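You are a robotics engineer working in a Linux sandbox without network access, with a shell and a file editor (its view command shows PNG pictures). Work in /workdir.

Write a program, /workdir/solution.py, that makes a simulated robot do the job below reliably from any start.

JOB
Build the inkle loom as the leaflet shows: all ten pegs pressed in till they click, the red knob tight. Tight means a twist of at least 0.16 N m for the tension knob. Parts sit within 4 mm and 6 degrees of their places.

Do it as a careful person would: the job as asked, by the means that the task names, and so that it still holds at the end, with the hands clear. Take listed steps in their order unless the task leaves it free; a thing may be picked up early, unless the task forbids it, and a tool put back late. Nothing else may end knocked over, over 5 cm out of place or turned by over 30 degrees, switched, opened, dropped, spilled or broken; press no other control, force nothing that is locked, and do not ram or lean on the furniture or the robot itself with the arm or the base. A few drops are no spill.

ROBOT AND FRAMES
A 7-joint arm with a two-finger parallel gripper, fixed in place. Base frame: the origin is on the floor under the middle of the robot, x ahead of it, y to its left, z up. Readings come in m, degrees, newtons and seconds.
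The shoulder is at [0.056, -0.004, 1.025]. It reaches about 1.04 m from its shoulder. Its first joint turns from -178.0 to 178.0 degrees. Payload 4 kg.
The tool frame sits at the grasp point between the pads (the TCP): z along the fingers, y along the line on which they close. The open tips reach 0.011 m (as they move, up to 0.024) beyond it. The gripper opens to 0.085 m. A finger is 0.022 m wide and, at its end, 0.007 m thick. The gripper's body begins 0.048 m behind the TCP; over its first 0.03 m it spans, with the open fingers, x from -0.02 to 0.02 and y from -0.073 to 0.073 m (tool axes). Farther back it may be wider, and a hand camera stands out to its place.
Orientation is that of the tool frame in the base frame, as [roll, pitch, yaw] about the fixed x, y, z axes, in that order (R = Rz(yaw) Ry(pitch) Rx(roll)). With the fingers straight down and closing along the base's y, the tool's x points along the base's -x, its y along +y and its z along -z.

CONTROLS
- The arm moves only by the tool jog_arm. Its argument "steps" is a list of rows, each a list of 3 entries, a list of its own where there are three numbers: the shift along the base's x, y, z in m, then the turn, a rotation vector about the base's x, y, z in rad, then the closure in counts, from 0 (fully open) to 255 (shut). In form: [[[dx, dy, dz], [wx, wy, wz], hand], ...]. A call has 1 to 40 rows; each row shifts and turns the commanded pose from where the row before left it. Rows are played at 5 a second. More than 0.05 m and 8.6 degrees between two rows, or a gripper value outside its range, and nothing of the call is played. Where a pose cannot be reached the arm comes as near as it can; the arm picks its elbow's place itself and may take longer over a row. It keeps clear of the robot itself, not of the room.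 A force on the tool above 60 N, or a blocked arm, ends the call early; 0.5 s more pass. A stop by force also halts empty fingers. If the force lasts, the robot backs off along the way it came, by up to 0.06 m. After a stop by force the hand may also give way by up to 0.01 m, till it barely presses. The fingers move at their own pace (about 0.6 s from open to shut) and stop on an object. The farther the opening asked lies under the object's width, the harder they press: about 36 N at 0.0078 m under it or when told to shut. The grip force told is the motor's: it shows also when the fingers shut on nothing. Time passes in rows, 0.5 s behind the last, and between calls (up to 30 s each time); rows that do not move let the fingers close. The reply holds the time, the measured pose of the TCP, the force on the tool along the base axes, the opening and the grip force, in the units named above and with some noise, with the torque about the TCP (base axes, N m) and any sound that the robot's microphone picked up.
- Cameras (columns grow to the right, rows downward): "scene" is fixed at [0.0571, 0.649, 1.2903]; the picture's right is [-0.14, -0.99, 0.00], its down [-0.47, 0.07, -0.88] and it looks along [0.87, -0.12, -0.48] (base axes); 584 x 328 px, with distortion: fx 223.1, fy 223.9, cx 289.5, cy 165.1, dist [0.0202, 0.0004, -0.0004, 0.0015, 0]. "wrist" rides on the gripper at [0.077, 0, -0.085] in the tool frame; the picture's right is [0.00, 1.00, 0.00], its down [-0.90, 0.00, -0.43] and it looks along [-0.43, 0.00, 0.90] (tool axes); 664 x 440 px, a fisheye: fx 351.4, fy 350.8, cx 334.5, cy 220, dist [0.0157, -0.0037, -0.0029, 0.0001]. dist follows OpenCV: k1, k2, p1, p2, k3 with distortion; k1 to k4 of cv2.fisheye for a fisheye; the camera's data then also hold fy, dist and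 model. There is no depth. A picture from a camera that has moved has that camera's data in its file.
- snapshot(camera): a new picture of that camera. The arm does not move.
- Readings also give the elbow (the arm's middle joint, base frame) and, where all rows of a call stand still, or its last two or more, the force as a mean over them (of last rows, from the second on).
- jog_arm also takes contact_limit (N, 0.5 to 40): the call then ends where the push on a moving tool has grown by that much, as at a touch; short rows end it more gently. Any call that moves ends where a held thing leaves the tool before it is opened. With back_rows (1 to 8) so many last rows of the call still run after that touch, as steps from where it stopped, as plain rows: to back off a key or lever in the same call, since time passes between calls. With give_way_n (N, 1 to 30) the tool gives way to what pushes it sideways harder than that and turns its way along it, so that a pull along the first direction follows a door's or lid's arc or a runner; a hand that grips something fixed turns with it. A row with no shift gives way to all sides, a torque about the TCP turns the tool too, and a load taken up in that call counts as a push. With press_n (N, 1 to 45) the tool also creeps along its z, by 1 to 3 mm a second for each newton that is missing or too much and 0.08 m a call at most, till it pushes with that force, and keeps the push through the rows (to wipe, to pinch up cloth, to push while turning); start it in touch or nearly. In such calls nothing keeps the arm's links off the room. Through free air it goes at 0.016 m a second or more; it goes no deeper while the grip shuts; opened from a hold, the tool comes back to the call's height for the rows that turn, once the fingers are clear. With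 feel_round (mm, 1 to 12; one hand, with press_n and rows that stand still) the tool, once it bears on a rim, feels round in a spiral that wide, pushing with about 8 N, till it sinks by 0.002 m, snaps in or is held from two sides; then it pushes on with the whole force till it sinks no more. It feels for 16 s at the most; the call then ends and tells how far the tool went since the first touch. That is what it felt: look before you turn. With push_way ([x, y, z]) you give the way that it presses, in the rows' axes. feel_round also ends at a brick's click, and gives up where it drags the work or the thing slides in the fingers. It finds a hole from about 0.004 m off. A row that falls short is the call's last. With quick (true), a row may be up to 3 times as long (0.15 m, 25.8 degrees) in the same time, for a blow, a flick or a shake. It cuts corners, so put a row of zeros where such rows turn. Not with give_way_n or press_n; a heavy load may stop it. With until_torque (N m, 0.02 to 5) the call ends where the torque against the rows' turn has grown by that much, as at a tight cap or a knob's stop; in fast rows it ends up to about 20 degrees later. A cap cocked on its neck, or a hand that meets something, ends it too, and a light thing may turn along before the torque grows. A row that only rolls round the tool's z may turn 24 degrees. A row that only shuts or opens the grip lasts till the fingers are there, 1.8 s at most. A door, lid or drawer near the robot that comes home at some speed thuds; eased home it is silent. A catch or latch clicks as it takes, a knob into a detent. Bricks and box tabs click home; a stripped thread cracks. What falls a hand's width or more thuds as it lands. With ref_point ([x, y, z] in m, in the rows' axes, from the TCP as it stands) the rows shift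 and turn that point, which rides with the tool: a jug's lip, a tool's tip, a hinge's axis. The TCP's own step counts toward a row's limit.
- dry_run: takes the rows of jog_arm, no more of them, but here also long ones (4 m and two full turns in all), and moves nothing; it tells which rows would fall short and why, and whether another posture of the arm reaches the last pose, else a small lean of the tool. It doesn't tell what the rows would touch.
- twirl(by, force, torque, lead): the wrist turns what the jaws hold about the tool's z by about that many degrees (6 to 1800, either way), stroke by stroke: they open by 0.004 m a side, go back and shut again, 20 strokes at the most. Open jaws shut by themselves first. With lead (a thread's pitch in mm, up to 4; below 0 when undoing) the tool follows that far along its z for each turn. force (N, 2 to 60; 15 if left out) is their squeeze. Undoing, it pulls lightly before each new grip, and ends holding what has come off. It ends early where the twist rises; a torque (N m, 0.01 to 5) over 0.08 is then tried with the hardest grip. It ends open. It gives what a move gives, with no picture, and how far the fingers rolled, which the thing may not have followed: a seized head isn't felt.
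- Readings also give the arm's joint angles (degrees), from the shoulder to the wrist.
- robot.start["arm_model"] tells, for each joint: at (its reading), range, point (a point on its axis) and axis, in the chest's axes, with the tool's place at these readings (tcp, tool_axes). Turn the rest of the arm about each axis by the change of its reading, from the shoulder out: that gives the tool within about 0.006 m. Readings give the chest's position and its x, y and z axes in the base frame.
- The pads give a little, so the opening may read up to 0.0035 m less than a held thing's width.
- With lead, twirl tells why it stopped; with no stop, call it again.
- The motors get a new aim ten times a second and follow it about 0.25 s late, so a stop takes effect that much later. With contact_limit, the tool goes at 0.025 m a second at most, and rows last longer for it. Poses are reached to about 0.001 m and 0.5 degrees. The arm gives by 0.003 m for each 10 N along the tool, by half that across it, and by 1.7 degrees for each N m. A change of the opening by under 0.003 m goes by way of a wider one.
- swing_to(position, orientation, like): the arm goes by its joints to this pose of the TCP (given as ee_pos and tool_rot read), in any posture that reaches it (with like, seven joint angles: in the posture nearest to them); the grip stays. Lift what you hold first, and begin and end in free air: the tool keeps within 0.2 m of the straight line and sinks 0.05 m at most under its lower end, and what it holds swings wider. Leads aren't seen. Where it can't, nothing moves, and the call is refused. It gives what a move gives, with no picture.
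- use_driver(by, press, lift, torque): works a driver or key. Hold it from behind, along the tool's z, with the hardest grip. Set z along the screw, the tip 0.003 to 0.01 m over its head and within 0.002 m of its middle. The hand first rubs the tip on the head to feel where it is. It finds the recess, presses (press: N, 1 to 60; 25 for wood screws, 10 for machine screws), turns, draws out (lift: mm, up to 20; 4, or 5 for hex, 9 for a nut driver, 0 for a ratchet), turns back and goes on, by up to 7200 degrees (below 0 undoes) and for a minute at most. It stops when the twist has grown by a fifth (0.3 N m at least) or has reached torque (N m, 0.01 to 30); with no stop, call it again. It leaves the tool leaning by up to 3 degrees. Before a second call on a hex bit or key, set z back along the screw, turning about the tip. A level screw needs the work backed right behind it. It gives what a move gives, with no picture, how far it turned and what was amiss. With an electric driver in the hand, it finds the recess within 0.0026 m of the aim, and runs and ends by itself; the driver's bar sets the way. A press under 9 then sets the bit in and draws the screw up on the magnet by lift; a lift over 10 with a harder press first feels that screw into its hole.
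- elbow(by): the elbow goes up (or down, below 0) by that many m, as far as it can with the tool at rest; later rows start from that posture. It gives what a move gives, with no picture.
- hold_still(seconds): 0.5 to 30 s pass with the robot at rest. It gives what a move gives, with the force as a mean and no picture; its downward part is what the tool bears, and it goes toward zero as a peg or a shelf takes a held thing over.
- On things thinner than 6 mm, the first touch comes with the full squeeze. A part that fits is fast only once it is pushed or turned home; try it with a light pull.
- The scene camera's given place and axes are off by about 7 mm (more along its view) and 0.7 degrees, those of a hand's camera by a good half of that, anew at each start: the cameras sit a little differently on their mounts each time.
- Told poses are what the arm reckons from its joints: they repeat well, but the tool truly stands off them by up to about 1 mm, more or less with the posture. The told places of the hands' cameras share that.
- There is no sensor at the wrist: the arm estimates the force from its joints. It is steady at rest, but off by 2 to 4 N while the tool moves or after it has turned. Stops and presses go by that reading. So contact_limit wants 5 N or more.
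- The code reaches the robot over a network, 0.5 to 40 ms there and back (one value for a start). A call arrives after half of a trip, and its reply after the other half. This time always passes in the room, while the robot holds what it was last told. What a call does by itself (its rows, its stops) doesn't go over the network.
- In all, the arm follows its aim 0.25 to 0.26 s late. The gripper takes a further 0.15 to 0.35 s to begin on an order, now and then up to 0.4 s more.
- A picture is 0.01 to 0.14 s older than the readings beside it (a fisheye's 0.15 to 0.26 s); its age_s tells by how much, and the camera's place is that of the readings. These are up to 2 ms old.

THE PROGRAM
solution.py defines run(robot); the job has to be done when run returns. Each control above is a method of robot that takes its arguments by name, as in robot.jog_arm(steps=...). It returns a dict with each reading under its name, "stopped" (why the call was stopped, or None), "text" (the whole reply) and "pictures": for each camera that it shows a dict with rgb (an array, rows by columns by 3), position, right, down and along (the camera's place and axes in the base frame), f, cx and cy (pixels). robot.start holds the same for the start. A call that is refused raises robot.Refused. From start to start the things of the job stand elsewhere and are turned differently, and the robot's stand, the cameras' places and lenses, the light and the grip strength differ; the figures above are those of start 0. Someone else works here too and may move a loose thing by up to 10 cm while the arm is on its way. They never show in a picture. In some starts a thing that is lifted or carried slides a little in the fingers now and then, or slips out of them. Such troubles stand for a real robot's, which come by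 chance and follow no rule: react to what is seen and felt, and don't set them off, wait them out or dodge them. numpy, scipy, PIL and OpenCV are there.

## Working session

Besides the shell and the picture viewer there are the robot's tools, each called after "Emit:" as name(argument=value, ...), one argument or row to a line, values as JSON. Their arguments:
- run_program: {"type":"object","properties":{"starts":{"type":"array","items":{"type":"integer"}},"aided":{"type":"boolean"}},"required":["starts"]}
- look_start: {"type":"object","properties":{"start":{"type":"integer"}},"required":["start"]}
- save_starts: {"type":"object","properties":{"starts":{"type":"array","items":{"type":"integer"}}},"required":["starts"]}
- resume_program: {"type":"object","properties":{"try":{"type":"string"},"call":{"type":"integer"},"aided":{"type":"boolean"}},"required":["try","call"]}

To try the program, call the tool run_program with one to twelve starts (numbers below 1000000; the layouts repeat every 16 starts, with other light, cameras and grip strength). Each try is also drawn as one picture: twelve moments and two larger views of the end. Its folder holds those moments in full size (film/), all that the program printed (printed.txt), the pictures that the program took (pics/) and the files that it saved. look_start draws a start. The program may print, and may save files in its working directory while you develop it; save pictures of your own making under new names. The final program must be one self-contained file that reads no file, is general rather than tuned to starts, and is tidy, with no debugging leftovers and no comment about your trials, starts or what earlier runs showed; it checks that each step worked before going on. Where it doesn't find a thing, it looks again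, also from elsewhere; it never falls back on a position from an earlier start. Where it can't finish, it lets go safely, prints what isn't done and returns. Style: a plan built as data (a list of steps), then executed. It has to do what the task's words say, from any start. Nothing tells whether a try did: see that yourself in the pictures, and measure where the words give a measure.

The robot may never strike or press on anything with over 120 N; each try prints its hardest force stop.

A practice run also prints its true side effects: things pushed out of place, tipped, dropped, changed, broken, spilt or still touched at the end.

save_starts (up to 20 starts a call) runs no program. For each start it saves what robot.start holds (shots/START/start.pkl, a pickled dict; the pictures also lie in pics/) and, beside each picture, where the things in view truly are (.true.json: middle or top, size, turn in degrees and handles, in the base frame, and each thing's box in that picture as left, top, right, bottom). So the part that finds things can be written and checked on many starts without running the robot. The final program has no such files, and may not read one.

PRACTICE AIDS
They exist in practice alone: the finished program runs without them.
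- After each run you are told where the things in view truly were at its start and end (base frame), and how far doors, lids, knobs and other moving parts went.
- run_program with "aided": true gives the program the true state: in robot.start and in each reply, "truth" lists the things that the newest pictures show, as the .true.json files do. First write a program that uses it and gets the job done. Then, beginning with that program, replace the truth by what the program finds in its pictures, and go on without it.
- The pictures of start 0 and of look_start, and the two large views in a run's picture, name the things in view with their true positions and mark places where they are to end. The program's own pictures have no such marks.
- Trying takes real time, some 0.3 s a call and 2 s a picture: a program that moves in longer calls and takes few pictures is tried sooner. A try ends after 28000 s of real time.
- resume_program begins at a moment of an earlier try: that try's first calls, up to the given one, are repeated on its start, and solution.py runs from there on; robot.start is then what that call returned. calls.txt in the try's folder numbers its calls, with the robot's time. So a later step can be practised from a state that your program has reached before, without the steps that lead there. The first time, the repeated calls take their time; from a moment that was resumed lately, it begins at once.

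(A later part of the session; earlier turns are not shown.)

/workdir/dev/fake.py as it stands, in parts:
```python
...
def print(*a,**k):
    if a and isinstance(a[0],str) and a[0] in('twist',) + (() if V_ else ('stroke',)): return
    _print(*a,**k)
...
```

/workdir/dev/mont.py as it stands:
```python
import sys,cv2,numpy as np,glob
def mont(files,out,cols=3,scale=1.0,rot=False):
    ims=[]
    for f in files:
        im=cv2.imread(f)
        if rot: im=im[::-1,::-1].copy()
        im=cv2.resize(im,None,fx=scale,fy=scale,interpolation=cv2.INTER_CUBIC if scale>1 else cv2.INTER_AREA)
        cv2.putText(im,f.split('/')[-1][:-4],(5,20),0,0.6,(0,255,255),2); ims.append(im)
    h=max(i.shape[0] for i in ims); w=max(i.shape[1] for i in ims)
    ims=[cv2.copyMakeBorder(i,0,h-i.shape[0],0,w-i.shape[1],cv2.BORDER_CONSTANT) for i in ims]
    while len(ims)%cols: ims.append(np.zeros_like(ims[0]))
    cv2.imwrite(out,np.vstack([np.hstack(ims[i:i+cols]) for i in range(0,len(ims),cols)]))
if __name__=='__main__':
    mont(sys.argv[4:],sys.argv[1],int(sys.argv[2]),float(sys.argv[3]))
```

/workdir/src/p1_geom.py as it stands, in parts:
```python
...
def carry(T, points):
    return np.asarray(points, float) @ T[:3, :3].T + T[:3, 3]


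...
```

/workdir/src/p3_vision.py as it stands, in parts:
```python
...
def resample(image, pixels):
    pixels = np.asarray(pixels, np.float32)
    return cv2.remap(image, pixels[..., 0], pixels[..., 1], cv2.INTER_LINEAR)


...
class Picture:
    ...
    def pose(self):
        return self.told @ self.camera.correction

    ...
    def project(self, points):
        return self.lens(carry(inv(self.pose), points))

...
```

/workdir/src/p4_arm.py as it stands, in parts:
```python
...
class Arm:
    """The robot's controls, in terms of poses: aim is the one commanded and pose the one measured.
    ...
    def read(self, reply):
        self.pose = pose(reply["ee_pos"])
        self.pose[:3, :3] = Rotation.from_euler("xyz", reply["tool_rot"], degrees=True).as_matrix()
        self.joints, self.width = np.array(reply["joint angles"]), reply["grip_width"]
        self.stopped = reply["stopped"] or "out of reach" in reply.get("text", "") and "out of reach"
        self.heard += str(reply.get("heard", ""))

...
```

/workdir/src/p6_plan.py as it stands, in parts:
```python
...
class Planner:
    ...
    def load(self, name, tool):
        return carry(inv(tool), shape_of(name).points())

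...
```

View /workdir/tmp/a.png

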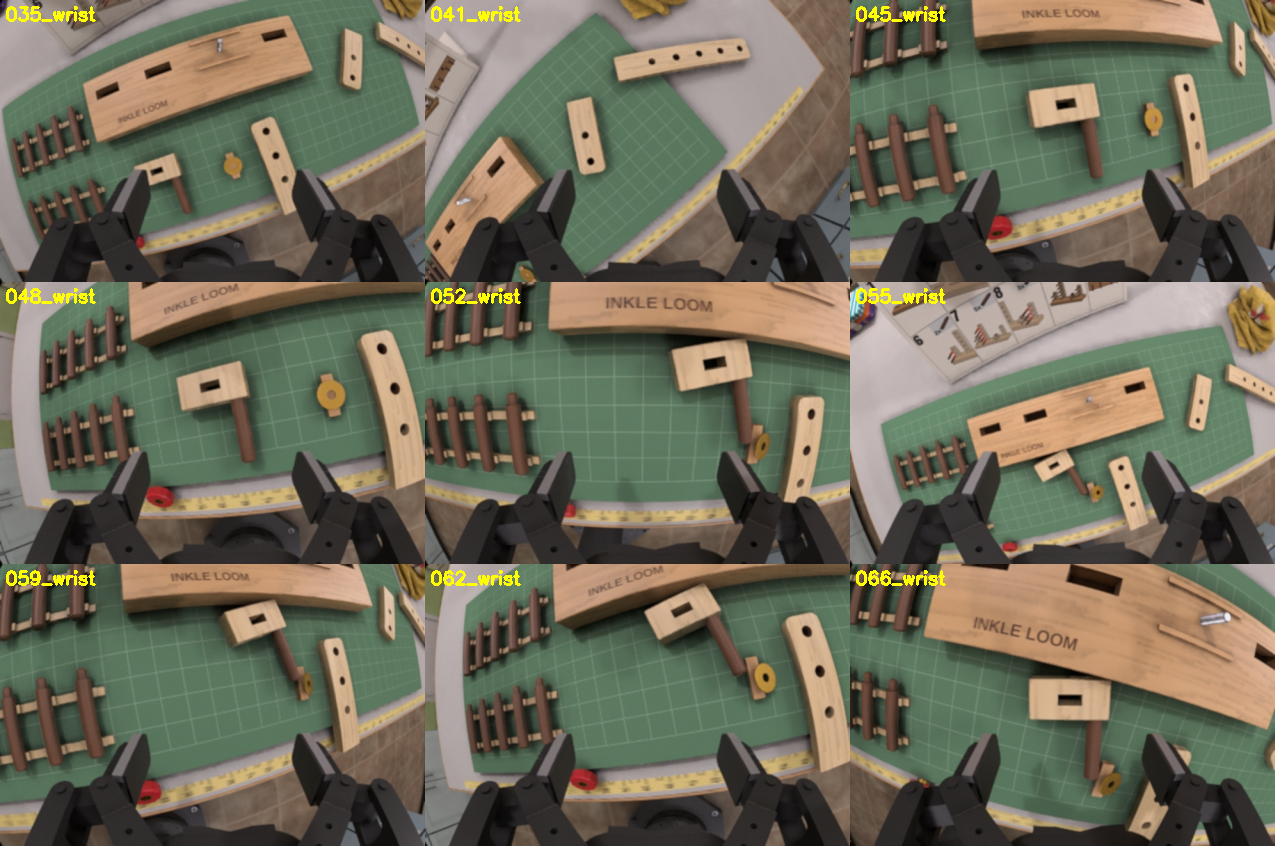

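```bash
cd /workdir && cat tmp/x_pinch.py; for r in 036_start87 037_start87 038_start87; do echo == $r; grep -v "^    pic\|fit#" runs/$r/log.txt | cut -c1-210 | head -50; done
```

```text
def pinch(self):
    arm,room=self.arm,self.room
    self.scout.locate('washer')
    for press,to,opening,tilt in [(12,0.027,0.032,0),(12,0.0263,0.032,0),(12,0.0257,0.032,0),(25,0.0263,0.032,0),(25,0.025,0.032,0),(5,0.027,0.032,0),(0,0.0265,0.032,0)]:
        T=room.loose['washer']; T[2,3]=room.mat[2,3]+0.001
        holds=[make_hold((0,0),h,tilt,0.0005,0.028,opening-0.028,0) for h in range(0,360,10)]
        hold=min(holds,key=lambda h:norm(turn_between(arm.pose,T@h.tool)))
        arm.opening=opening; self.pilot.travel(backed(T@hold.tool,HOVER)); arm.picture()
        p=arm.picture(); room.loose['washer']=T=levelled('washer',fit(SHAPES['washer'],T,[p],(0.004,0.004,0.0002,0.1,0.1,1),(12,6,3,1)).pose)
        grasp=T@hold.tool; self.reach(grasp)
        if press: arm.play(still=6,press_n=press)
        else: arm.go(shifted(grasp,Z*-0.004))
        z0=arm.pose[2,3]; arm.opening=to
        if press: arm.play(still=6,press_n=press)
        else: arm.play(still=6)
        w1,z1,g=arm.width,arm.pose[2,3],arm.force[2]
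        arm.play(between(arm.aim,shifted(arm.aim,Z*0.02),0.005)); w2=arm.width; p=arm.picture(); a=[(t['centre'],t['tilt']) for t in p.truth if 'washer' in t['name']]; arm.grip(0); w3=arm.width
        p=arm.picture(); print('RESULT',press,to,opening,tilt,'z',round(z0*1000,1),round(z1*1000,1),'w',w1,w2,w3,a,[(t['centre'],t['tilt']) for t in p.truth if 'washer' in t['name']])
        arm.feel(shifted(grasp,Z*0.002)); self.release(hold)
PINCH=Step('pinch',pinch)
== 036_start87
    c101 t147.9  init<<module> n1  [210.2 543.6 844.9] F [ 0.1 -2.  -0.4] w56.1 q [ 18  42 -15  85  12  54 -16]    
STEP 2 put the washer on the stud call 101 t 147.9 cpu 0
    c102 t149.6  try_route<travel n4  [219.3 477.2 855.6] F [-1.6 -0.6  1. ] w84.7 q [ 55  29  24 123  49  14 -59]    
    c105 t152.4  try_route<travel n5  [272.9 452.2 855.3] F [-1.7 -1.8  0.6] w84.7 q [-33  38 -48 121  31  11 -17]    
  recognise#16 washer [1, 2] 1 of 1 cpu 0.5
       [-42.1 -99.8 -32.6]  err [ 1.  -0.1 -0.5] yaw 0.0/-31 tilt 0.0/0
  pick washer tilt 0 w 0.028 cost 60
    c108 t155.7  try_route<travel n4  [208.7 545.1 845.6] F [-1.3 -1.6 -0.4] w38.5 q [ 14  43 -21  85  18  55 -21]    
    c111 t157.5  reach<pick n2  [207.2 545.2 797.2] F [-1.5  0.6  1. ] w38.5 q [ 15  47 -20  87  19  49 -22]    
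    c112 t159.2  feel<reach n6 {'contact_limit': 9} [207.3 545.3 775.3] F [-0.6 -1.5 -0.9] w38.5 q [ 16  49 -19  88  20  46 -22]    
    c113 t160.8  pick<pick n5 {'press_n': 6} [207.7 545.7 773.7] F [-1.3 -1.4  5.4] w38.5 q [ 16  49 -19  88  20  46 -22]    "time: 160.8\nee_pos: [0.5327, 0.239, 0.7737]\ntool_rot: [-179.9, -0.2, 20.3]\nforce:
    c114 t163.1  pick<pick n6 {'press_n': 6} [208.4 547.1 776.7] F [0.8 1.1 5.9] w0.0 q [ 16  49 -19  88  20  46 -22]    "time: 163.1\nee_pos: [0.5342, 0.2395, 0.7767]\ntool_rot: [180.0, -0.4, 20.3]\nforce: [1.
    c115 t163.8  grip<pick n1  [208.4 547.1 776.7] F [0.8 1.2 5.3] w0.0 q [ 16  49 -19  88  20  46 -22]    
    c116 t165.5  grip<release n1  [208.3 546.9 776.7] F [ 0.1 -0.8 -0.5] w38.1 q [ 16  49 -19  88  20  46 -22]    
    c117 t166.5  release<pick n2  [206.9 543.9 841.8] F [-0.3  0.1 -1.8] w38.1 q [ 15  43 -20  85  17  54 -20]    
TROUBLE c117 p3 the fingers did not get round the washer
put the washer on the stud: the fingers did not get round the washer
    c118 t168.2  try_route<travel n6  [ 239.6  610.9 1050.6] F [ 1.2 -1.1 -0.4] w85.1 q [ 10  26 -25  81  16  52 -12]    
    c121 t170.9  try_route<travel n6  [169.9 522.9 847.7] F [ 0.8 -0.1 -1.3] w85.1 q [ 50  31   9 118  61  20 -69]    
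    c124 t173.5  try_route<travel n5  [226.6 503.8 847.1] F [ 0.8 -0.8  0.1] w85.1 q [-23  42 -48 117  37  13 -23]    
  recognise#32 washer [5, 6] 1 of 1 cpu 0.3
       [ -41.1 -100.2  -32.7]  err [ 1.1  0.5 -0.4] yaw 0.0/-31 tilt 0.0/0
  pick washer tilt 0 w 0.028 cost 60
    c127 t177.2  try_route<travel n4  [208.8 545.1 845.4] F [ 0.9 -0.5 -2.1] w38.5 q [ 12  44 -26  85  22  56 -24]    
    c130 t178.9  reach<pick n2  [208.7 545.  796.6] F [ 1.1 -1.2 -0.7] w38.5 q [ 13  48 -24  87  24  50 -25]    
    c131 t180.6  feel<reach n6 {'contact_limit': 9} [208.9 544.9 774.9] F [-1.3  0.7 -0.6] w38.5 q [ 13  50 -23  88  24  47 -25]    
    c132 t182.2  pick<pick n5 {'press_n': 6} [208.7 545.  773.4] F [-1.2 -0.7  5.2] w38.7 q [ 13  50 -23  88  24  47 -26]    "time: 182.2\nee_pos: [0.533, 0.2378, 0.7734]\ntool_rot: [-180.0, 0.0, 20.0]\nforce: 
    c133 t184.9  pick<pick n6 {'press_n': 6} [210.5 546.7 776.8] F [0.7 2.  6.3] w0.0 q [ 13  50 -23  88  24  47 -26]    "time: 184.9\nee_pos: [0.5354, 0.2377, 0.7768]\ntool_rot: [179.9, -0.4, 20.0]\nforce: [1.
    c134 t185.6  grip<pick n1  [210.5 546.7 776.8] F [0.7 1.6 6.7] w0.0 q [ 13  50 -23  88  24  47 -26]    
    c135 t187.1  grip<release n1  [210.4 546.4 776.7] F [-0.7  0.8  1.3] w38.1 q [ 13  50 -23  88  24  47 -26]    
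    c136 t188.1  release<pick n2  [208.2 544.4 843.4] F [-1.1 -0.  -0.4] w38.1 q [ 12  44 -25  85  21  55 -23]    
TROUBLE c136 p7 the fingers did not get round the washer
put the washer on the stud: the fingers did not get round the washer
    c137 t189.8  try_route<travel n6  [ 237.4  611.7 1051.8] F [-1.1  0.2 -0.2] w85.1 q [  6  27 -32  80  21  52 -15]    
    c140 t192.5  try_route<travel n6  [170.7 521.4 848.2] F [-0.4  1.3  0.1] w85.1 q [ 49  31   8 118  61  20 -69]    
    c143 t195.1  try_route<travel n5  [226.6 503.6 847.6] F [-2.  -0.4 -0.9] w85.1 q [-23  41 -47 117  35  12 -21]    
  recognise#48 washer [9, 10] 1 of 1 cpu 0.3
       [-43.6 -98.1 -32.7]  err [ 0.7  0.3 -0.6] yaw -0.0/-32 tilt 0.0/0
  pick washer tilt 0 w 0.028 cost 60
    c146 t198.7  try_route<travel n4  [205.7 546.8 845.1] F [-0.8  2.  -0.1] w38.5 q [ 12  44 -26  84  21  56 -23]    
    c149 t200.6  reach<pick n2  [206.5 546.8 797.1] F [-1.2  0.5  0.7] w38.5 q [ 13  48 -24  86  23  50 -24]    
    c150 t202.3  feel<reach n6 {'contact_limit': 9} [206.3 546.5 775.1] F [ 1.8 -0.4 -0.5] w38.5 q [ 14  50 -23  87  24  48 -25]    
    c151 t203.8  pick<pick n5 {'press_n': 6} [206.5 546.7 773.6] F [ 0.3 -2.2  5.1] w38.7 q [ 14  50 -23  87  24  47 -25]    "time: 203.8\nee_pos: [0.5326, 0.2406, 0.7736]\ntool_rot: [-180.0, 0.1, 20.2]\nforce:
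    c152 t207.7  pick<pick n6 {'press_n': 6} [206.5 548.2 776.6] F [0.2 0.8 5.9] w0.0 q [ 14  50 -22  87  24  47 -25]    "time: 207.7\nee_pos: [0.5337, 0.2416, 0.7766]\ntool_rot: [179.7, -0.2, 20.2]\nforce: [1.
    c153 t208.4  grip<pick n1  [206.5 548.2 776.6] F [0.5 1.1 5.1] w0.0 q [ 14  50 -22  87  24  47 -25]    
    c154 t210.2  grip<release n1  [206.3 547.9 776.5] F [ 0.2  1.  -1.1] w38.1 q [ 14  50 -22  87  24  47 -25]    
    c155 t211.1  release<pick n2  [205.8 546.5 842.9] F [ 0.4 -0.7 -2.3] w38.1 q [ 13  44 -24  85  20  56 -23]    
TROUBLE c155 p11 the fingers did not get round the washer
put the washer on the stud: the fingers did not get round the washer
    c156 t212.9  try_route<travel n6  [ 239.1  611.7 1051.6] F [ 0.9 -0.9 -0.8] w85.1 q [  6  27 -31  80  20  52 -15]    
== 037_start87
    c101 t147.9  init<<module> n1  [210.2 543.6 844.9] F [ 0.1 -2.  -0.3] w56.1 q [ 18  42 -15  85  12  54 -16]   
STEP -1 pinch call 101 t 147.9 cpu 0
    c102 t149.4  try_route<travel n4  [218.9 478.3 855.8] F [-1.8  0.4  1.2] w84.7 q [ 55  29  24 123  49  14 -59]   
    c105 t152.4  try_route<travel n5  [273.2 452.5 855.2] F [-2.2 -0.9  0.4] w84.7 q [-32  38 -47 121  28  11 -14]   
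  recognise#12 washer [1, 2] 1 of 1 cpu 0.4
       [-42.1 -99.6 -32.8]  err [ 1.   0.1 -0.6] yaw -0.0/-31 tilt 0.0/0
    c108 t155.0  try_route<travel n4  [208.4 545.5 845.2] F [-1.8 -1.1 -0.5] w34.3 q [ 14  43 -21  85  17  55 -20]   
    c111 t156.7  reach<pinch n2  [208.2 545.  797.2] F [-1.6 -0.5  2.1] w34.3 q [ 15  47 -20  87  19  49 -21]   
    c112 t158.4  feel<reach n6 {'contact_limit': 9} [208.2 545.1 775. ] F [ 1.9 -0.2 -1.5] w34.3 q [ 16  49 -19  88  20  46 -22]   
    c113 t160.7  pinch<attempt n6 {'press_n': 20} [207.9 546.  773.9] F [-0.6 -5.4 17.8] w35.2 q [ 16  49 -18  88  20  46 -22]   
    c114 t163.6  pinch<attempt n6 {'press_n': 20} [208.5 549.1 776.8] F [-1.  -3.  20.1] w0.0 q [ 16  49 -18  87  20  46 -22]   
    c115 t164.4  pinch<attempt n1  [207.9 543.1 777. ] F [0.  1.6 3. ] w0.0 q [ 16  49 -18  88  19  46 -22]   
    c116 t165.1  grip<pinch n1  [207.9 542.8 777. ] F [0.  1.1 3. ] w0.0 q [ 16  49 -18  88  19  46 -22]   
RESULT 20 0 0.034 0 z 773.9 776.8 w 0.0 0.0 0.0 [([0.532, 0.239, 0.752], 0)]
    c119 t166.6  pinch<attempt n1  [207.9 542.9 777. ] F [-0.2 -3.2  6.2] w0.0 q [ 16  49 -18  88  19  47 -22]   
    c120 t168.2  grip<release n1  [207.9 542.8 776.9] F [0.1 0.4 0.3] w34.1 q [ 16  49 -18  88  19  47 -22]   
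    c121 t169.8  release<pinch n2  [207.5 543.3 843.8] F [-0.1 -0.4 -1.4] w34.1 q [ 15  43 -20  85  17  55 -20]   
    c122 t171.3  try_route<travel n1  [207.4 543.3 843. ] F [-0.5 -0.6 -2.1] w34.1 q [ 15  43 -20  85  17  55 -20]   
    c125 t173.0  reach<pinch n2  [207.9 545.2 796.7] F [ 0.6 -0.6 -1.8] w34.1 q [ 16  47 -18  87  18  49 -21]   
    c126 t174.7  feel<reach n6 {'contact_limit': 9} [207.5 545.1 774.5] F [-0.7 -1.3 -0.6] w34.1 q [ 16  49 -18  87  19  46 -22]   
    c127 t176.5  pinch<attempt n6 {'press_n': 6} [207.6 545.5 774.3] F [-1.3 -3.6  5.8] w34.1 q [ 16  49 -18  88  19  46 -22]   
    c128 t178.9  pinch<attempt n6 {'press_n': 6} [208.  545.6 776.6] F [-0.6 -0.7  7.6] w24.4 q [ 16  49 -18  88  19  46 -21]   
    c129 t179.6  pinch<attempt n1  [207.8 545.  783. ] F [-0.1  0.2  0.4] w24.4 q [ 16  48 -18  88  18  47 -21]   
    c130 t180.9  grip<pinch n1  [207.7 545.  782.9] F [-0.1  0.6 -0.1] w0.0 q [ 17  49 -18  87  18  48 -21]   
RESULT 6 0.025 0.034 0 z 774.3 776.6 w 0.0244 0.0244 0.0 [([0.533, 0.239, 0.752], 0)]
    c133 t182.4  pinch<attempt n1  [207.7 545.  776.8] F [-1.7  0.   2. ] w0.0 q [ 16  49 -18  88  18  46 -21]   
    c134 t183.5  grip<release n1  [207.7 545.3 775.7] F [-1.7  0.4  1.5] w34.1 q [ 16  49 -18  88  18  46 -21]   
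    c135 t185.2  release<pinch n2  [208.1 545.3 845. ] F [-0.4 -1.   0.6] w34.1 q [ 15  43 -19  85  16  55 -19]   
    c136 t185.9  try_route<travel n1  [208.  545.3 843.4] F [-0.4 -0.7  0.4] w34.1 q [ 15  43 -19  85  16  55 -19]   
    c139 t188.4  reach<pinch n2  [208.6 544.9 797.7] F [-0.8  0.3 -0.5] w34.1 q [ 16  47 -18  87  17  49 -20]   
    c140 t190.1  feel<reach n6 {'contact_limit': 9} [208.7 545.7 775.7] F [ 0.8 -1.4  1.1] w34.1 q [ 17  49 -17  88  18  46 -20]   
    c141 t191.8  pinch<attempt n6 {'press_n': 15} [208.7 546.2 774. ] F [-1.3 -4.  14.2] w34.3 q [ 17  49 -17  88  18  46 -20]   
    c142 t194.1  pinch<attempt n6 {'press_n': 15} [209.7 547.4 776. ] F [ 1.7 -1.3 15.1] w24.9 q [ 16  49 -17  88  18  46 -20]   
    c143 t195.1  pinch<attempt n1  [206.8 545.2 777.4] F [-0.1 -0.8  0.9] w24.0 q [ 17  49 -17  88  18  46 -21]  stopped in row 1: the held thing left the tool; the commanded pose is now the measured one 
TROUBLE c143 p7 a move was cut short (stopped in row 1: the held thing left the tool; the commanded pose is now the measured one)
pinch: a move was cut short (stopped in row 1: the held thing left the tool; the commanded pose is now the measured one)
    c144 t197.3  try_route<travel n8  [ 239.7  612.5 1055.4] F [0.1 0.1 0.4] w85.1 q [ 11  25 -23  80  14  52 -10]   
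    c147 t200.1  try_route<travel n6  [170.4 522.6 848.5] F [0.4 0.3 1. ] w85.1 q [ 51  31  10 118  60  19 -68]   
    c150 t202.9  try_route<travel n5  [226.3 504.  847.6] F [-0.2 -1.1  1.9] w85.1 q [-22  41 -47 117  33  12 -19]   
  recognise#33 washer [9, 10] 1 of 1 cpu 0.3
       [-41.7 -98.2 -33. ]  err [ 1.4  0.2 -1. ] yaw 0.0/-30 tilt 0.0/0
    c153 t205.5  try_route<travel n4  [208.2 546.4 845.6] F [-0.6  0.1  1.5] w34.1 q [ 12  44 -26  84  22  56 -23]   
    c156 t207.2  reach<pinch n2  [208.  547.2 797.6] F [ 1.3 -1.   1.7] w34.1 q [ 13  48 -24  86  23  50 -24]   
    c157 t208.9  feel<reach n6 {'contact_limit': 9} [208.3 546.2 775.1] F [-1.8  0.6 -0.9] w34.1 q [ 13  50 -23  87  24  47 -25]   
    c158 t210.6  pinch<attempt n6 {'press_n': 20} [207.9 547.3 774. ] F [-3.5 -5.1 16.5] w35.2 q [ 14  50 -22  87  24  47 -25]   
    c159 t217.1  pinch<attempt n6 {'press_n': 20} [209.7 550.2 776.7] F [-0.6 -1.3 20.1] w0.0 q [ 14  50 -22  87  24  48 -25]   
    c160 t218.1  pinch<attempt n1  [206.7 544.4 776.7] F [-2.1  1.8  2.2] w0.0 q [ 14  50 -22  88  23  47 -25]   
    c161 t218.8  grip<pinch n1  [206.6 544.3 776.7] F [-2.   1.5  2.5] w0.0 q [ 14  50 -22  88  23  47 -25]   
RESULT 20 0 0.034 0 z 774.0 776.7 w 0.0 0.0 0.0 [([0.534, 0.241, 0.752], 0)]
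    c164 t220.2  pinch<attempt n1  [206.8 544.5 776.7] F [-3.6 -0.9  4.5] w0.0 q [ 14  50 -22  87  23  48 -25]   
== 038_start87
    c101 t147.9  init<<module> n1  [210.2 543.6 844.9] F [ 0.1 -2.  -0.3] w56.1 q [ 18  42 -15  85  12  54 -16]   
STEP -1 pinch call 101 t 147.9 cpu 0
    c102 t149.4  try_route<travel n4  [218.9 478.3 855.8] F [-1.8  0.4  1.2] w84.7 q [ 55  29  24 123  49  14 -59]   
    c105 t152.4  try_route<travel n5  [273.2 452.5 855.2] F [-2.2 -0.9  0.4] w84.7 q [-32  38 -47 121  28  11 -14]   
  recognise#12 washer [1, 2] 1 of 1 cpu 0.4
       [-42.1 -99.6 -32.8]  err [ 1.   0.1 -0.6] yaw -0.0/-31 tilt 0.0/0
    c108 t155.0  try_route<travel n4  [208.3 545.5 846. ] F [-1.7 -1.1 -0.6] w32.3 q [ 14  43 -21  85  18  55 -20]   
    c113 t157.4  reach<pinch n2  [208.1 545.8 797.1] F [-1.6  0.1  1.2] w32.3 q [ 15  47 -20  87  19  49 -22]   
    c114 t159.2  feel<reach n6 {'contact_limit': 9} [207.7 545.6 775. ] F [-0.2 -1.1 -0.5] w32.3 q [ 16  49 -19  88  20  46 -22]   
    c115 t160.9  pinch<attempt n6 {'press_n': 12} [207.7 545.4 774.2] F [-1.  -3.7 11.1] w32.3 q [ 16  49 -19  88  20  46 -22]   
    c116 t163.0  pinch<attempt n6 {'press_n': 12} [207.1 546.7 774.8] F [-1.6 -3.  11.9] w26.4 q [ 16  49 -18  88  20  46 -22]   
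    c117 t164.5  pinch<attempt n5  [207.1 544.5 780.5] F [-0.5 -1.3 -0.6] w30.4 q [ 16  49 -19  88  19  47 -22]  stopped in row 5: the held thing left the tool; the commanded pose is now the measured one 
    c120 t167.0  grip<pinch n1  [207.5 544.5 780.4] F [ 0.4 -1.1 -0.5] w0.0 q [ 16  49 -19  88  19  47 -22]   
RESULT 12 0.027 0.032 0 z 774.2 774.8 w 0.0264 0.0304 0.0 [([0.532, 0.239, 0.752], 0)] [([0.532, 0.239, 0.752], 0)]
    c123 t168.5  feel<pinch n1 {'contact_limit': 9} [208.  545.9 777.2] F [0.8 0.1 0.2] w0.0 q [ 16  49 -18  87  19  47 -22]   
    c124 t169.6  grip<release n1  [208.2 545.7 777.3] F [ 0.4  0.4 -0.2] w31.9 q [ 16  49 -19  88  19  46 -22]   
    c125 t170.5  release<pinch n2  [208.1 545.4 847.7] F [ 0.3 -0.7 -0.4] w31.9 q [ 14  43 -21  85  17  55 -20]   
    c126 t171.3  try_route<travel n1  [208.  545.3 844.8] F [-0.8  0.4 -0.7] w31.9 q [ 15  43 -20  85  17  55 -20]   
    c131 t173.7  reach<pinch n2  [208.5 545.5 797.6] F [ 1.3 -0.6 -1. ] w31.9 q [ 16  47 -19  87  18  49 -21]   
    c132 t175.4  feel<reach n6 {'contact_limit': 9} [208.2 545.3 774.9] F [-2.1 -0.3 -0.4] w31.9 q [ 16  49 -18  88  19  46 -22]   
    c133 t177.2  pinch<attempt n6 {'press_n': 12} [208.3 545.6 774.2] F [-3.1 -3.7 10.7] w32.3 q [ 16  49 -18  88  19  46 -22]   
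    c134 t179.3  pinch<attempt n6 {'press_n': 12} [208.4 548.2 776.1] F [-1.2  1.  13.2] w26.8 q [ 16  49 -18  87  19  46 -22]   
    c135 t180.2  pinch<attempt n5  [208.2 547.7 776.2] F [-0.3  0.8  1.2] w26.4 q [ 16  49 -18  88  19  46 -22]  stopped in row 2: the held thing left the tool; the commanded pose is now the measured one 
    c138 t182.1  grip<pinch n1  [208.  548.2 776.7] F [-1.5  0.7  1.8] w0.0 q [ 16  49 -18  88  19  46 -22]   
RESULT 12 0.0263 0.032 0 z 774.2 776.1 w 0.0268 0.0264 0.0 [([0.533, 0.239, 0.752], 0)] [([0.533, 0.239, 0.752], 0)]
    c141 t183.5  feel<pinch n1 {'contact_limit': 9} [208.  545.  776.9] F [0.2 0.8 0.1] w0.0 q [ 16  49 -18  88  19  46 -22]   
    c142 t184.6  grip<release n1  [207.9 544.9 776.8] F [0.1 0.9 0. ] w31.9 q [ 16  49 -18  88  19  46 -22]   
    c143 t185.6  release<pinch n2  [208.4 545.1 847.8] F [ 1.1  0.8 -0.4] w31.9 q [ 15  43 -20  85  16  55 -19]   
    c144 t186.3  try_route<travel n1  [208.5 545.3 844.9] F [0.9 0.1 1.4] w31.9 q [ 15  43 -19  85  16  54 -20]   
    c149 t188.8  reach<pinch n2  [208.  545.6 797.4] F [ 1.4 -1.4  1.4] w31.9 q [ 16  47 -18  87  17  48 -20]   
    c150 t190.5  feel<reach n6 {'contact_limit': 9} [208.  544.7 775.4] F [-0.6  1.5 -1.2] w31.9 q [ 16  49 -17  88  18  46 -21]   
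    c151 t192.2  pinch<attempt n6 {'press_n': 12} [208.  545.3 774.2] F [-1.2 -1.4 11.1] w31.9 q [ 17  49 -17  88  18  46 -21]   
    c152 t194.3  pinch<attempt n6 {'press_n': 12} [208.8 546.8 776.5] F [-1.5  1.7 12.3] w25.3 q [ 17  49 -17  88  18  46 -21]   
    c153 t196.3  pinch<attempt n5  [208.5 545.4 788.5] F [-0.2  1.3 -1. ] w26.0 q [ 16  48 -18  87  17  48 -20]   
    c156 t198.4  grip<pinch n1  [208.5 545.3 788.4] F [-0.4  1.1 -0.8] w0.0 q [ 16  48 -17  87  17  48 -20]   
RESULT 12 0.0257 0.032 0 z 774.2 776.5 w 0.0253 0.026 0.0 [([0.533, 0.239, 0.752], 0)] [([0.533, 0.239, 0.752], 0)]
    c159 t200.3  feel<pinch n3 {'contact_limit': 9} [207.7 544.9 777. ] F [-0.3 -0.   0. ] w0.0 q [ 17  49 -17  88  18  46 -20]   
    c160 t201.6  grip<release n1  [207.9 544.8 776.9] F [-0.6  0.  -0.1] w31.9 q [ 17  49 -17  88  18  46 -20]   
    c161 t202.5  release<pinch n2  [208.1 544.8 847.5] F [ 0.1 -0.8 -1.6] w31.9 q [ 16  43 -19  85  15  55 -19]   
    c162 t203.3  try_route<travel n1  [207.8 545.  844.9] F [ 0.1 -1.1  1. ] w31.9 q [ 16  43 -19  85  15  55 -19]   
    c167 t205.7  reach<pinch n2  [209.2 545.3 796.3] F [-0.1  1.5 -0.6] w31.9 q [ 16  47 -17  87  17  49 -20]   
    c168 t207.4  feel<reach n6 {'contact_limit': 9} [209.  545.1 775. ] F [ 1.3 -1.1  0.3] w31.9 q [ 17  49 -16  88  17  46 -20]   
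    c169 t209.2  pinch<attempt n6 {'press_n': 25} [208.6 545.7 773.9] F [-1.3 -6.7 19.8] w32.8 q [ 17  49 -16  88  17  46 -20]   
    c170 t210.4  pinch<attempt n6 {'press_n': 25} [209.2 547.2 775.9] F [-2.1 -8.  28.3] w29.7 q [ 17  49 -16  88  17  46 -20]  stopped in row 2: the held thing left the tool; the commanded pose is now the meas
    c171 t211.9  pinch<attempt n5  [209.  547.4 796.1] F [-0.6 -2.3  0.7] w26.4 q [ 17  47 -16  87  17  48 -20]   
    c174 t213.8  grip<pinch n1  [209.  547.3 795.9] F [-0.3 -2.5 -0.1] w0.0 q [ 17  47 -16  87  17  48 -20]   
RESULT 25 0.0263 0.032 0 z 773.9 775.9 w 0.0297 0.0264 0.0 [([0.533, 0.239, 0.752], 0)] [([0.533, 0.239, 0.752], 0)]
    c177 t216.0  feel<pinch n5 {'contact_limit': 9} [209.  545.1 776.9] F [1.3 1.7 0.6] w0.0 q [ 17  49 -16  88  17  46 -20]   
    c178 t217.4  grip<release n1  [208.7 545.6 777. ] F [0.8 1.7 0.1] w31.9 q [ 17  49 -16  88  17  46 -20]   
    c179 t218.4  release<pinch n2  [208.  545.4 848.1] F [-0.3  1.6  1.4] w31.9 q [ 16  42 -18  85  14  55 -18]   
```

Emit:
save_starts(
  starts=[129,200,201,202,203,204,205,206,207,208,209,210,211,212,213,214,215,216,217,218],
)

```text
shots/129: start.pkl, pics/000_scene.true.json, pics/000_wrist.true.json
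shots/200: start.pkl, pics/000_scene.true.json, pics/000_wrist.true.json
shots/201: start.pkl, pics/000_scene.true.json, pics/000_wrist.true.json
shots/202: start.pkl, pics/000_scene.true.json, pics/000_wrist.true.json
shots/203: start.pkl, pics/000_scene.true.json, pics/000_wrist.true.json
shots/204: start.pkl, pics/000_scene.true.json, pics/000_wrist.true.json
shots/205: start.pkl, pics/000_scene.true.json, pics/000_wrist.true.json
shots/206: start.pkl, pics/000_scene.true.json, pics/000_wrist.true.json
shots/207: start.pkl, pics/000_scene.true.json, pics/000_wrist.true.json
shots/208: start.pkl, pics/000_scene.true.json, pics/000_wrist.true.json
shots/209: start.pkl, pics/000_scene.true.json, pics/000_wrist.true.json
shots/210: start.pkl, pics/000_scene.true.json, pics/000_wrist.true.json
shots/211: start.pkl, pics/000_scene.true.json, pics/000_wrist.true.json
shots/212: start.pkl, pics/000_scene.true.json, pics/000_wrist.true.json
shots/213: start.pkl, pics/000_scene.true.json, pics/000_wrist.true.json
shots/214: start.pkl, pics/000_scene.true.json, pics/000_wrist.true.json
shots/215: start.pkl, pics/000_scene.true.json, pics/000_wrist.true.json
shots/216: start.pkl, pics/000_scene.true.json, pics/000_wrist.true.json
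shots/217: start.pkl, pics/000_scene.true.json, pics/000_wrist.true.json
shots/218: start.pkl, pics/000_scene.true.json, pics/000_wrist.true.json
```

```bash
cd /workdir && ls shots | sort -n | tr '\n' ' '; for s in 116 126; do P=runs/043_start$s/pics; ls $P/*wrist.png | sed -n 14,24p | xargs -n1 basename | tr '\n' ' '; echo; done; python3 dev/mont.py tmp/a.png 4 0.48 $(ls runs/043_start116/pics/*wrist.png | sed -n 15,18p) $(ls runs/043_start126/pics/*wrist.png | sed -n 15,22p)
```

```text
0 1 2 3 4 5 6 7 8 9 10 11 12 13 14 15 129 200 201 202 203 204 205 206 207 208 209 210 211 212 213 214 215 216 217 218 047_wrist.png 050_wrist.png 054_wrist.png 063_wrist.png 067_wrist.png 070_wrist.png 074_wrist.png 082_wrist.png 089_wrist.png 093_wrist.png 096_wrist.png 
047_wrist.png 050_wrist.png 054_wrist.png 064_wrist.png 067_wrist.png 071_wrist.png 074_wrist.png 086_wrist.png 089_wrist.png 092_wrist.png 096_wrist.png 
```

View /workdir/tmp/a.png

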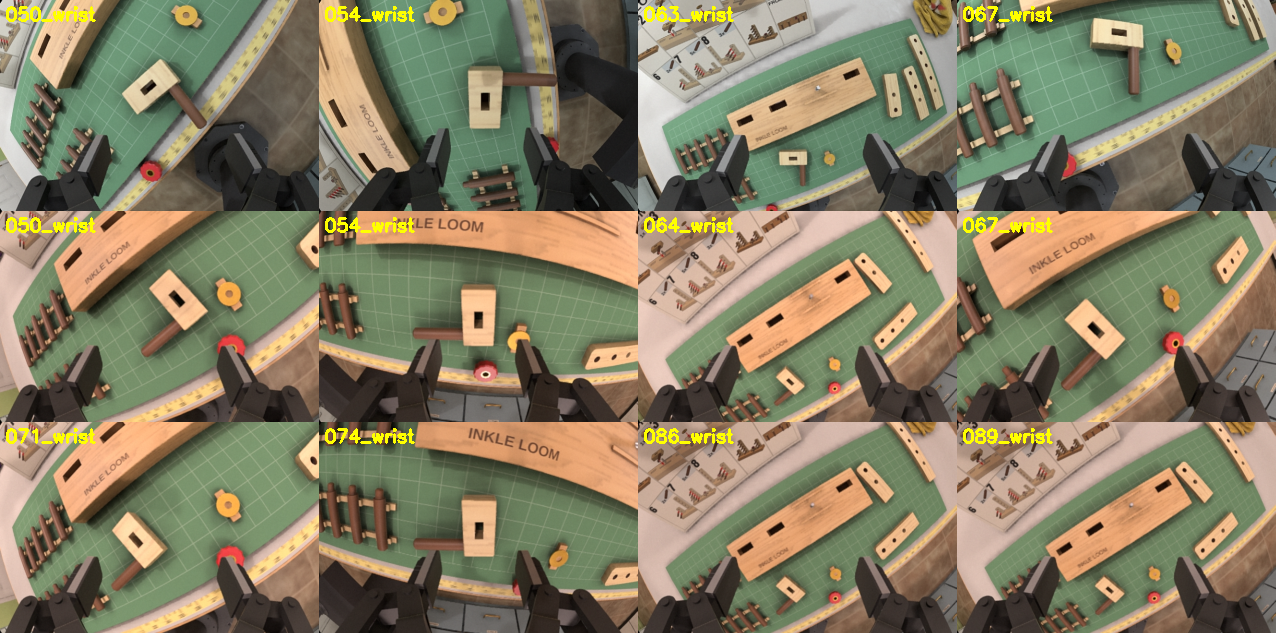

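Emit:
save_starts(
  starts=[219,220,221,222,223,224,225,226,227,228,229,230,231,232,233,234,235,236,237,238],
)

```text
shots/219: start.pkl, pics/000_scene.true.json, pics/000_wrist.true.json
shots/220: start.pkl, pics/000_scene.true.json, pics/000_wrist.true.json
shots/221: start.pkl, pics/000_scene.true.json, pics/000_wrist.true.json
shots/222: start.pkl, pics/000_scene.true.json, pics/000_wrist.true.json
shots/223: start.pkl, pics/000_scene.true.json, pics/000_wrist.true.json
shots/224: start.pkl, pics/000_scene.true.json, pics/000_wrist.true.json
shots/225: start.pkl, pics/000_scene.true.json, pics/000_wrist.true.json
shots/226: start.pkl, pics/000_scene.true.json, pics/000_wrist.true.json
shots/227: start.pkl, pics/000_scene.true.json, pics/000_wrist.true.json
shots/228: start.pkl, pics/000_scene.true.json, pics/000_wrist.true.json
shots/229: start.pkl, pics/000_scene.true.json, pics/000_wrist.true.json
shots/230: start.pkl, pics/000_scene.true.json, pics/000_wrist.true.json
shots/231: start.pkl, pics/000_scene.true.json, pics/000_wrist.true.json
shots/232: start.pkl, pics/000_scene.true.json, pics/000_wrist.true.json
shots/233: start.pkl, pics/000_scene.true.json, pics/000_wrist.true.json
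shots/234: start.pkl, pics/000_scene.true.json, pics/000_wrist.true.json
shots/235: start.pkl, pics/000_scene.true.json, pics/000_wrist.true.json
shots/236: start.pkl, pics/000_scene.true.json, pics/000_wrist.true.json
shots/237: start.pkl, pics/000_scene.true.json, pics/000_wrist.true.json
shots/238: start.pkl, pics/000_scene.true.json, pics/000_wrist.true.json
```

Emit:
save_starts(
  starts=[239,240,241,242,243,244,245,246,247,248,249,250,251,252,253,254,255,256,257,258],
)

```text
shots/239: start.pkl, pics/000_scene.true.json, pics/000_wrist.true.json
shots/240: start.pkl, pics/000_scene.true.json, pics/000_wrist.true.json
shots/241: start.pkl, pics/000_scene.true.json, pics/000_wrist.true.json
shots/242: start.pkl, pics/000_scene.true.json, pics/000_wrist.true.json
shots/243: start.pkl, pics/000_scene.true.json, pics/000_wrist.true.json
shots/244: start.pkl, pics/000_scene.true.json, pics/000_wrist.true.json
shots/245: start.pkl, pics/000_scene.true.json, pics/000_wrist.true.json
shots/246: start.pkl, pics/000_scene.true.json, pics/000_wrist.true.json
shots/247: start.pkl, pics/000_scene.true.json, pics/000_wrist.true.json
shots/248: start.pkl, pics/000_scene.true.json, pics/000_wrist.true.json
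shots/249: start.pkl, pics/000_scene.true.json, pics/000_wrist.true.json
shots/250: start.pkl, pics/000_scene.true.json, pics/000_wrist.true.json
shots/251: start.pkl, pics/000_scene.true.json, pics/000_wrist.true.json
shots/252: start.pkl, pics/000_scene.true.json, pics/000_wrist.true.json
shots/253: start.pkl, pics/000_scene.true.json, pics/000_wrist.true.json
shots/254: start.pkl, pics/000_scene.true.json, pics/000_wrist.true.json
shots/255: start.pkl, pics/000_scene.true.json, pics/000_wrist.true.json
shots/256: start.pkl, pics/000_scene.true.json, pics/000_wrist.true.json
shots/257: start.pkl, pics/000_scene.true.json, pics/000_wrist.true.json
shots/258: start.pkl, pics/000_scene.true.json, pics/000_wrist.true.json
```

```bash
cd /workdir && cat > tmp/col.py <<'EOF'
import sys,glob,json,pickle,os
for f in sorted(glob.glob('/workdir/src/p*.py')): exec(compile(open(f).read(),f,'exec'))
np.set_printoptions(precision=2,suppress=True,linewidth=200)
U=np.array([1,-1,0])/2**.5; V=np.array([1,1,0])/2**.5
def base_of(s):
    d=json.load(open('/workdir/shots/%d/pics/000_scene.true.json'%(s%16)))['things']
    b=np.array([t for t in d if t['name']=='brass washer'][0]['centre'])-0.01*U+0.15*V; b[2]=0.785
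    return pose(b,Z*-45)
class R: pass
def first(s):
    r=R(); r.start=pickle.load(open('/workdir/shots/%d/start.pkl'%s,'rb')); return Arm(r).first_picture
if __name__=='__main__':
  rows=[];ims=[]
  for s in sorted(map(int,os.listdir('shots'))):
    p=first(s); mat=base_of(s)@pose((0,-0.05,-0.034))
    g=np.stack(np.broadcast_arrays(np.arange(-.42,.42,.01)[None],np.arange(-.155,.155,.01)[:,None],0),-1)
    px=p.project(carry(mat,g)); ok=resample(p.free,px)>0.9; c=resample(p.rgb,px)[ok]
    if len(c)<200: continue
    L=np.log(c+4); gr=L[:,1]-(L[:,0]+L[:,2])/2; c=c[(gr>0.12)&(L[:,0]-L[:,1]<np.percentile(L[:,0]-L[:,1],45))]
    m=np.median(c,0); L=np.log(m+4); rows.append((L[0]-L[1],L[2]-L[1],L[1]-(L[0]+L[2])/2,s,*m,*np.log(np.median(p.rgb[p.free>0],0)+4)@np.array([[1,-1,0],[0,-1,1]]).T))
  rows=np.array(sorted(rows)); print(len(rows)); print(rows[:8]); print(rows[-12:]); print(rows.min(0),rows.max(0),rows.mean(0),rows.std(0),sep='\n')
  pickle.dump(rows,open('tmp/col.pkl','wb'))
EOF
python3 tmp/col.py
```

```text
76
[[ -0.31  -0.21   0.26 245.   106.39 146.55 118.42  -0.04  -0.16]
 [ -0.31  -0.22   0.27 203.    94.77 130.69 103.94  -0.    -0.15]
 [ -0.29  -0.2    0.25 225.   123.34 166.53 134.99   0.03  -0.17]
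 [ -0.29  -0.21   0.25  12.   111.23 150.25 121.56   0.02  -0.15]
 [ -0.28  -0.19   0.24 221.   104.35 139.8  114.81  -0.    -0.13]
 [ -0.28  -0.21   0.24  11.   116.1  155.22 125.44   0.02  -0.14]
 [ -0.28  -0.22   0.25   0.    94.44 126.06 100.34   0.02  -0.16]
 [ -0.27  -0.17   0.22 215.   142.95 189.34 159.08   0.03  -0.15]]
[[ -0.2   -0.29   0.24 236.   102.9  126.22  93.61   0.1   -0.23]
 [ -0.2   -0.23   0.21 239.   134.75 164.99 130.78   0.15  -0.19]
 [ -0.2   -0.31   0.25   4.   135.85 166.03 120.72   0.09  -0.24]
 [ -0.19  -0.26   0.23 233.   140.43 171.41 131.11   0.05  -0.21]
 [ -0.19  -0.31   0.25   6.   114.54 139.3  101.07   0.07  -0.3 ]
 [ -0.19  -0.25   0.22 211.   120.84 146.64 113.5    0.01  -0.23]
 [ -0.19  -0.25   0.22 257.   137.58 166.44 129.39   0.15  -0.2 ]
 [ -0.18  -0.27   0.22   7.   141.64 170.22 129.07   0.06  -0.24]
 [ -0.18  -0.31   0.24 208.   121.08 145.03 105.83   0.13  -0.24]
 [ -0.17  -0.36   0.26  15.   119.08 142.3   98.49   0.14  -0.29]
 [ -0.14  -0.29   0.21  10.   144.47 166.1  123.25   0.21  -0.26]
 [ -0.02  -0.33   0.18 129.   169.14 173.04 122.87   0.31  -0.31]]
[ -0.31  -0.36   0.18   0.    92.15 121.34  88.57  -0.07  -0.31]
[ -0.02  -0.17   0.27 258.   169.14 209.49 175.83   0.31  -0.13]
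[ -0.23  -0.24   0.24 181.05 121.26 153.64 120.12   0.05  -0.2 ]
[ 0.04  0.04  0.02 91.6  18.08 20.27 17.38  0.06  0.04]
```

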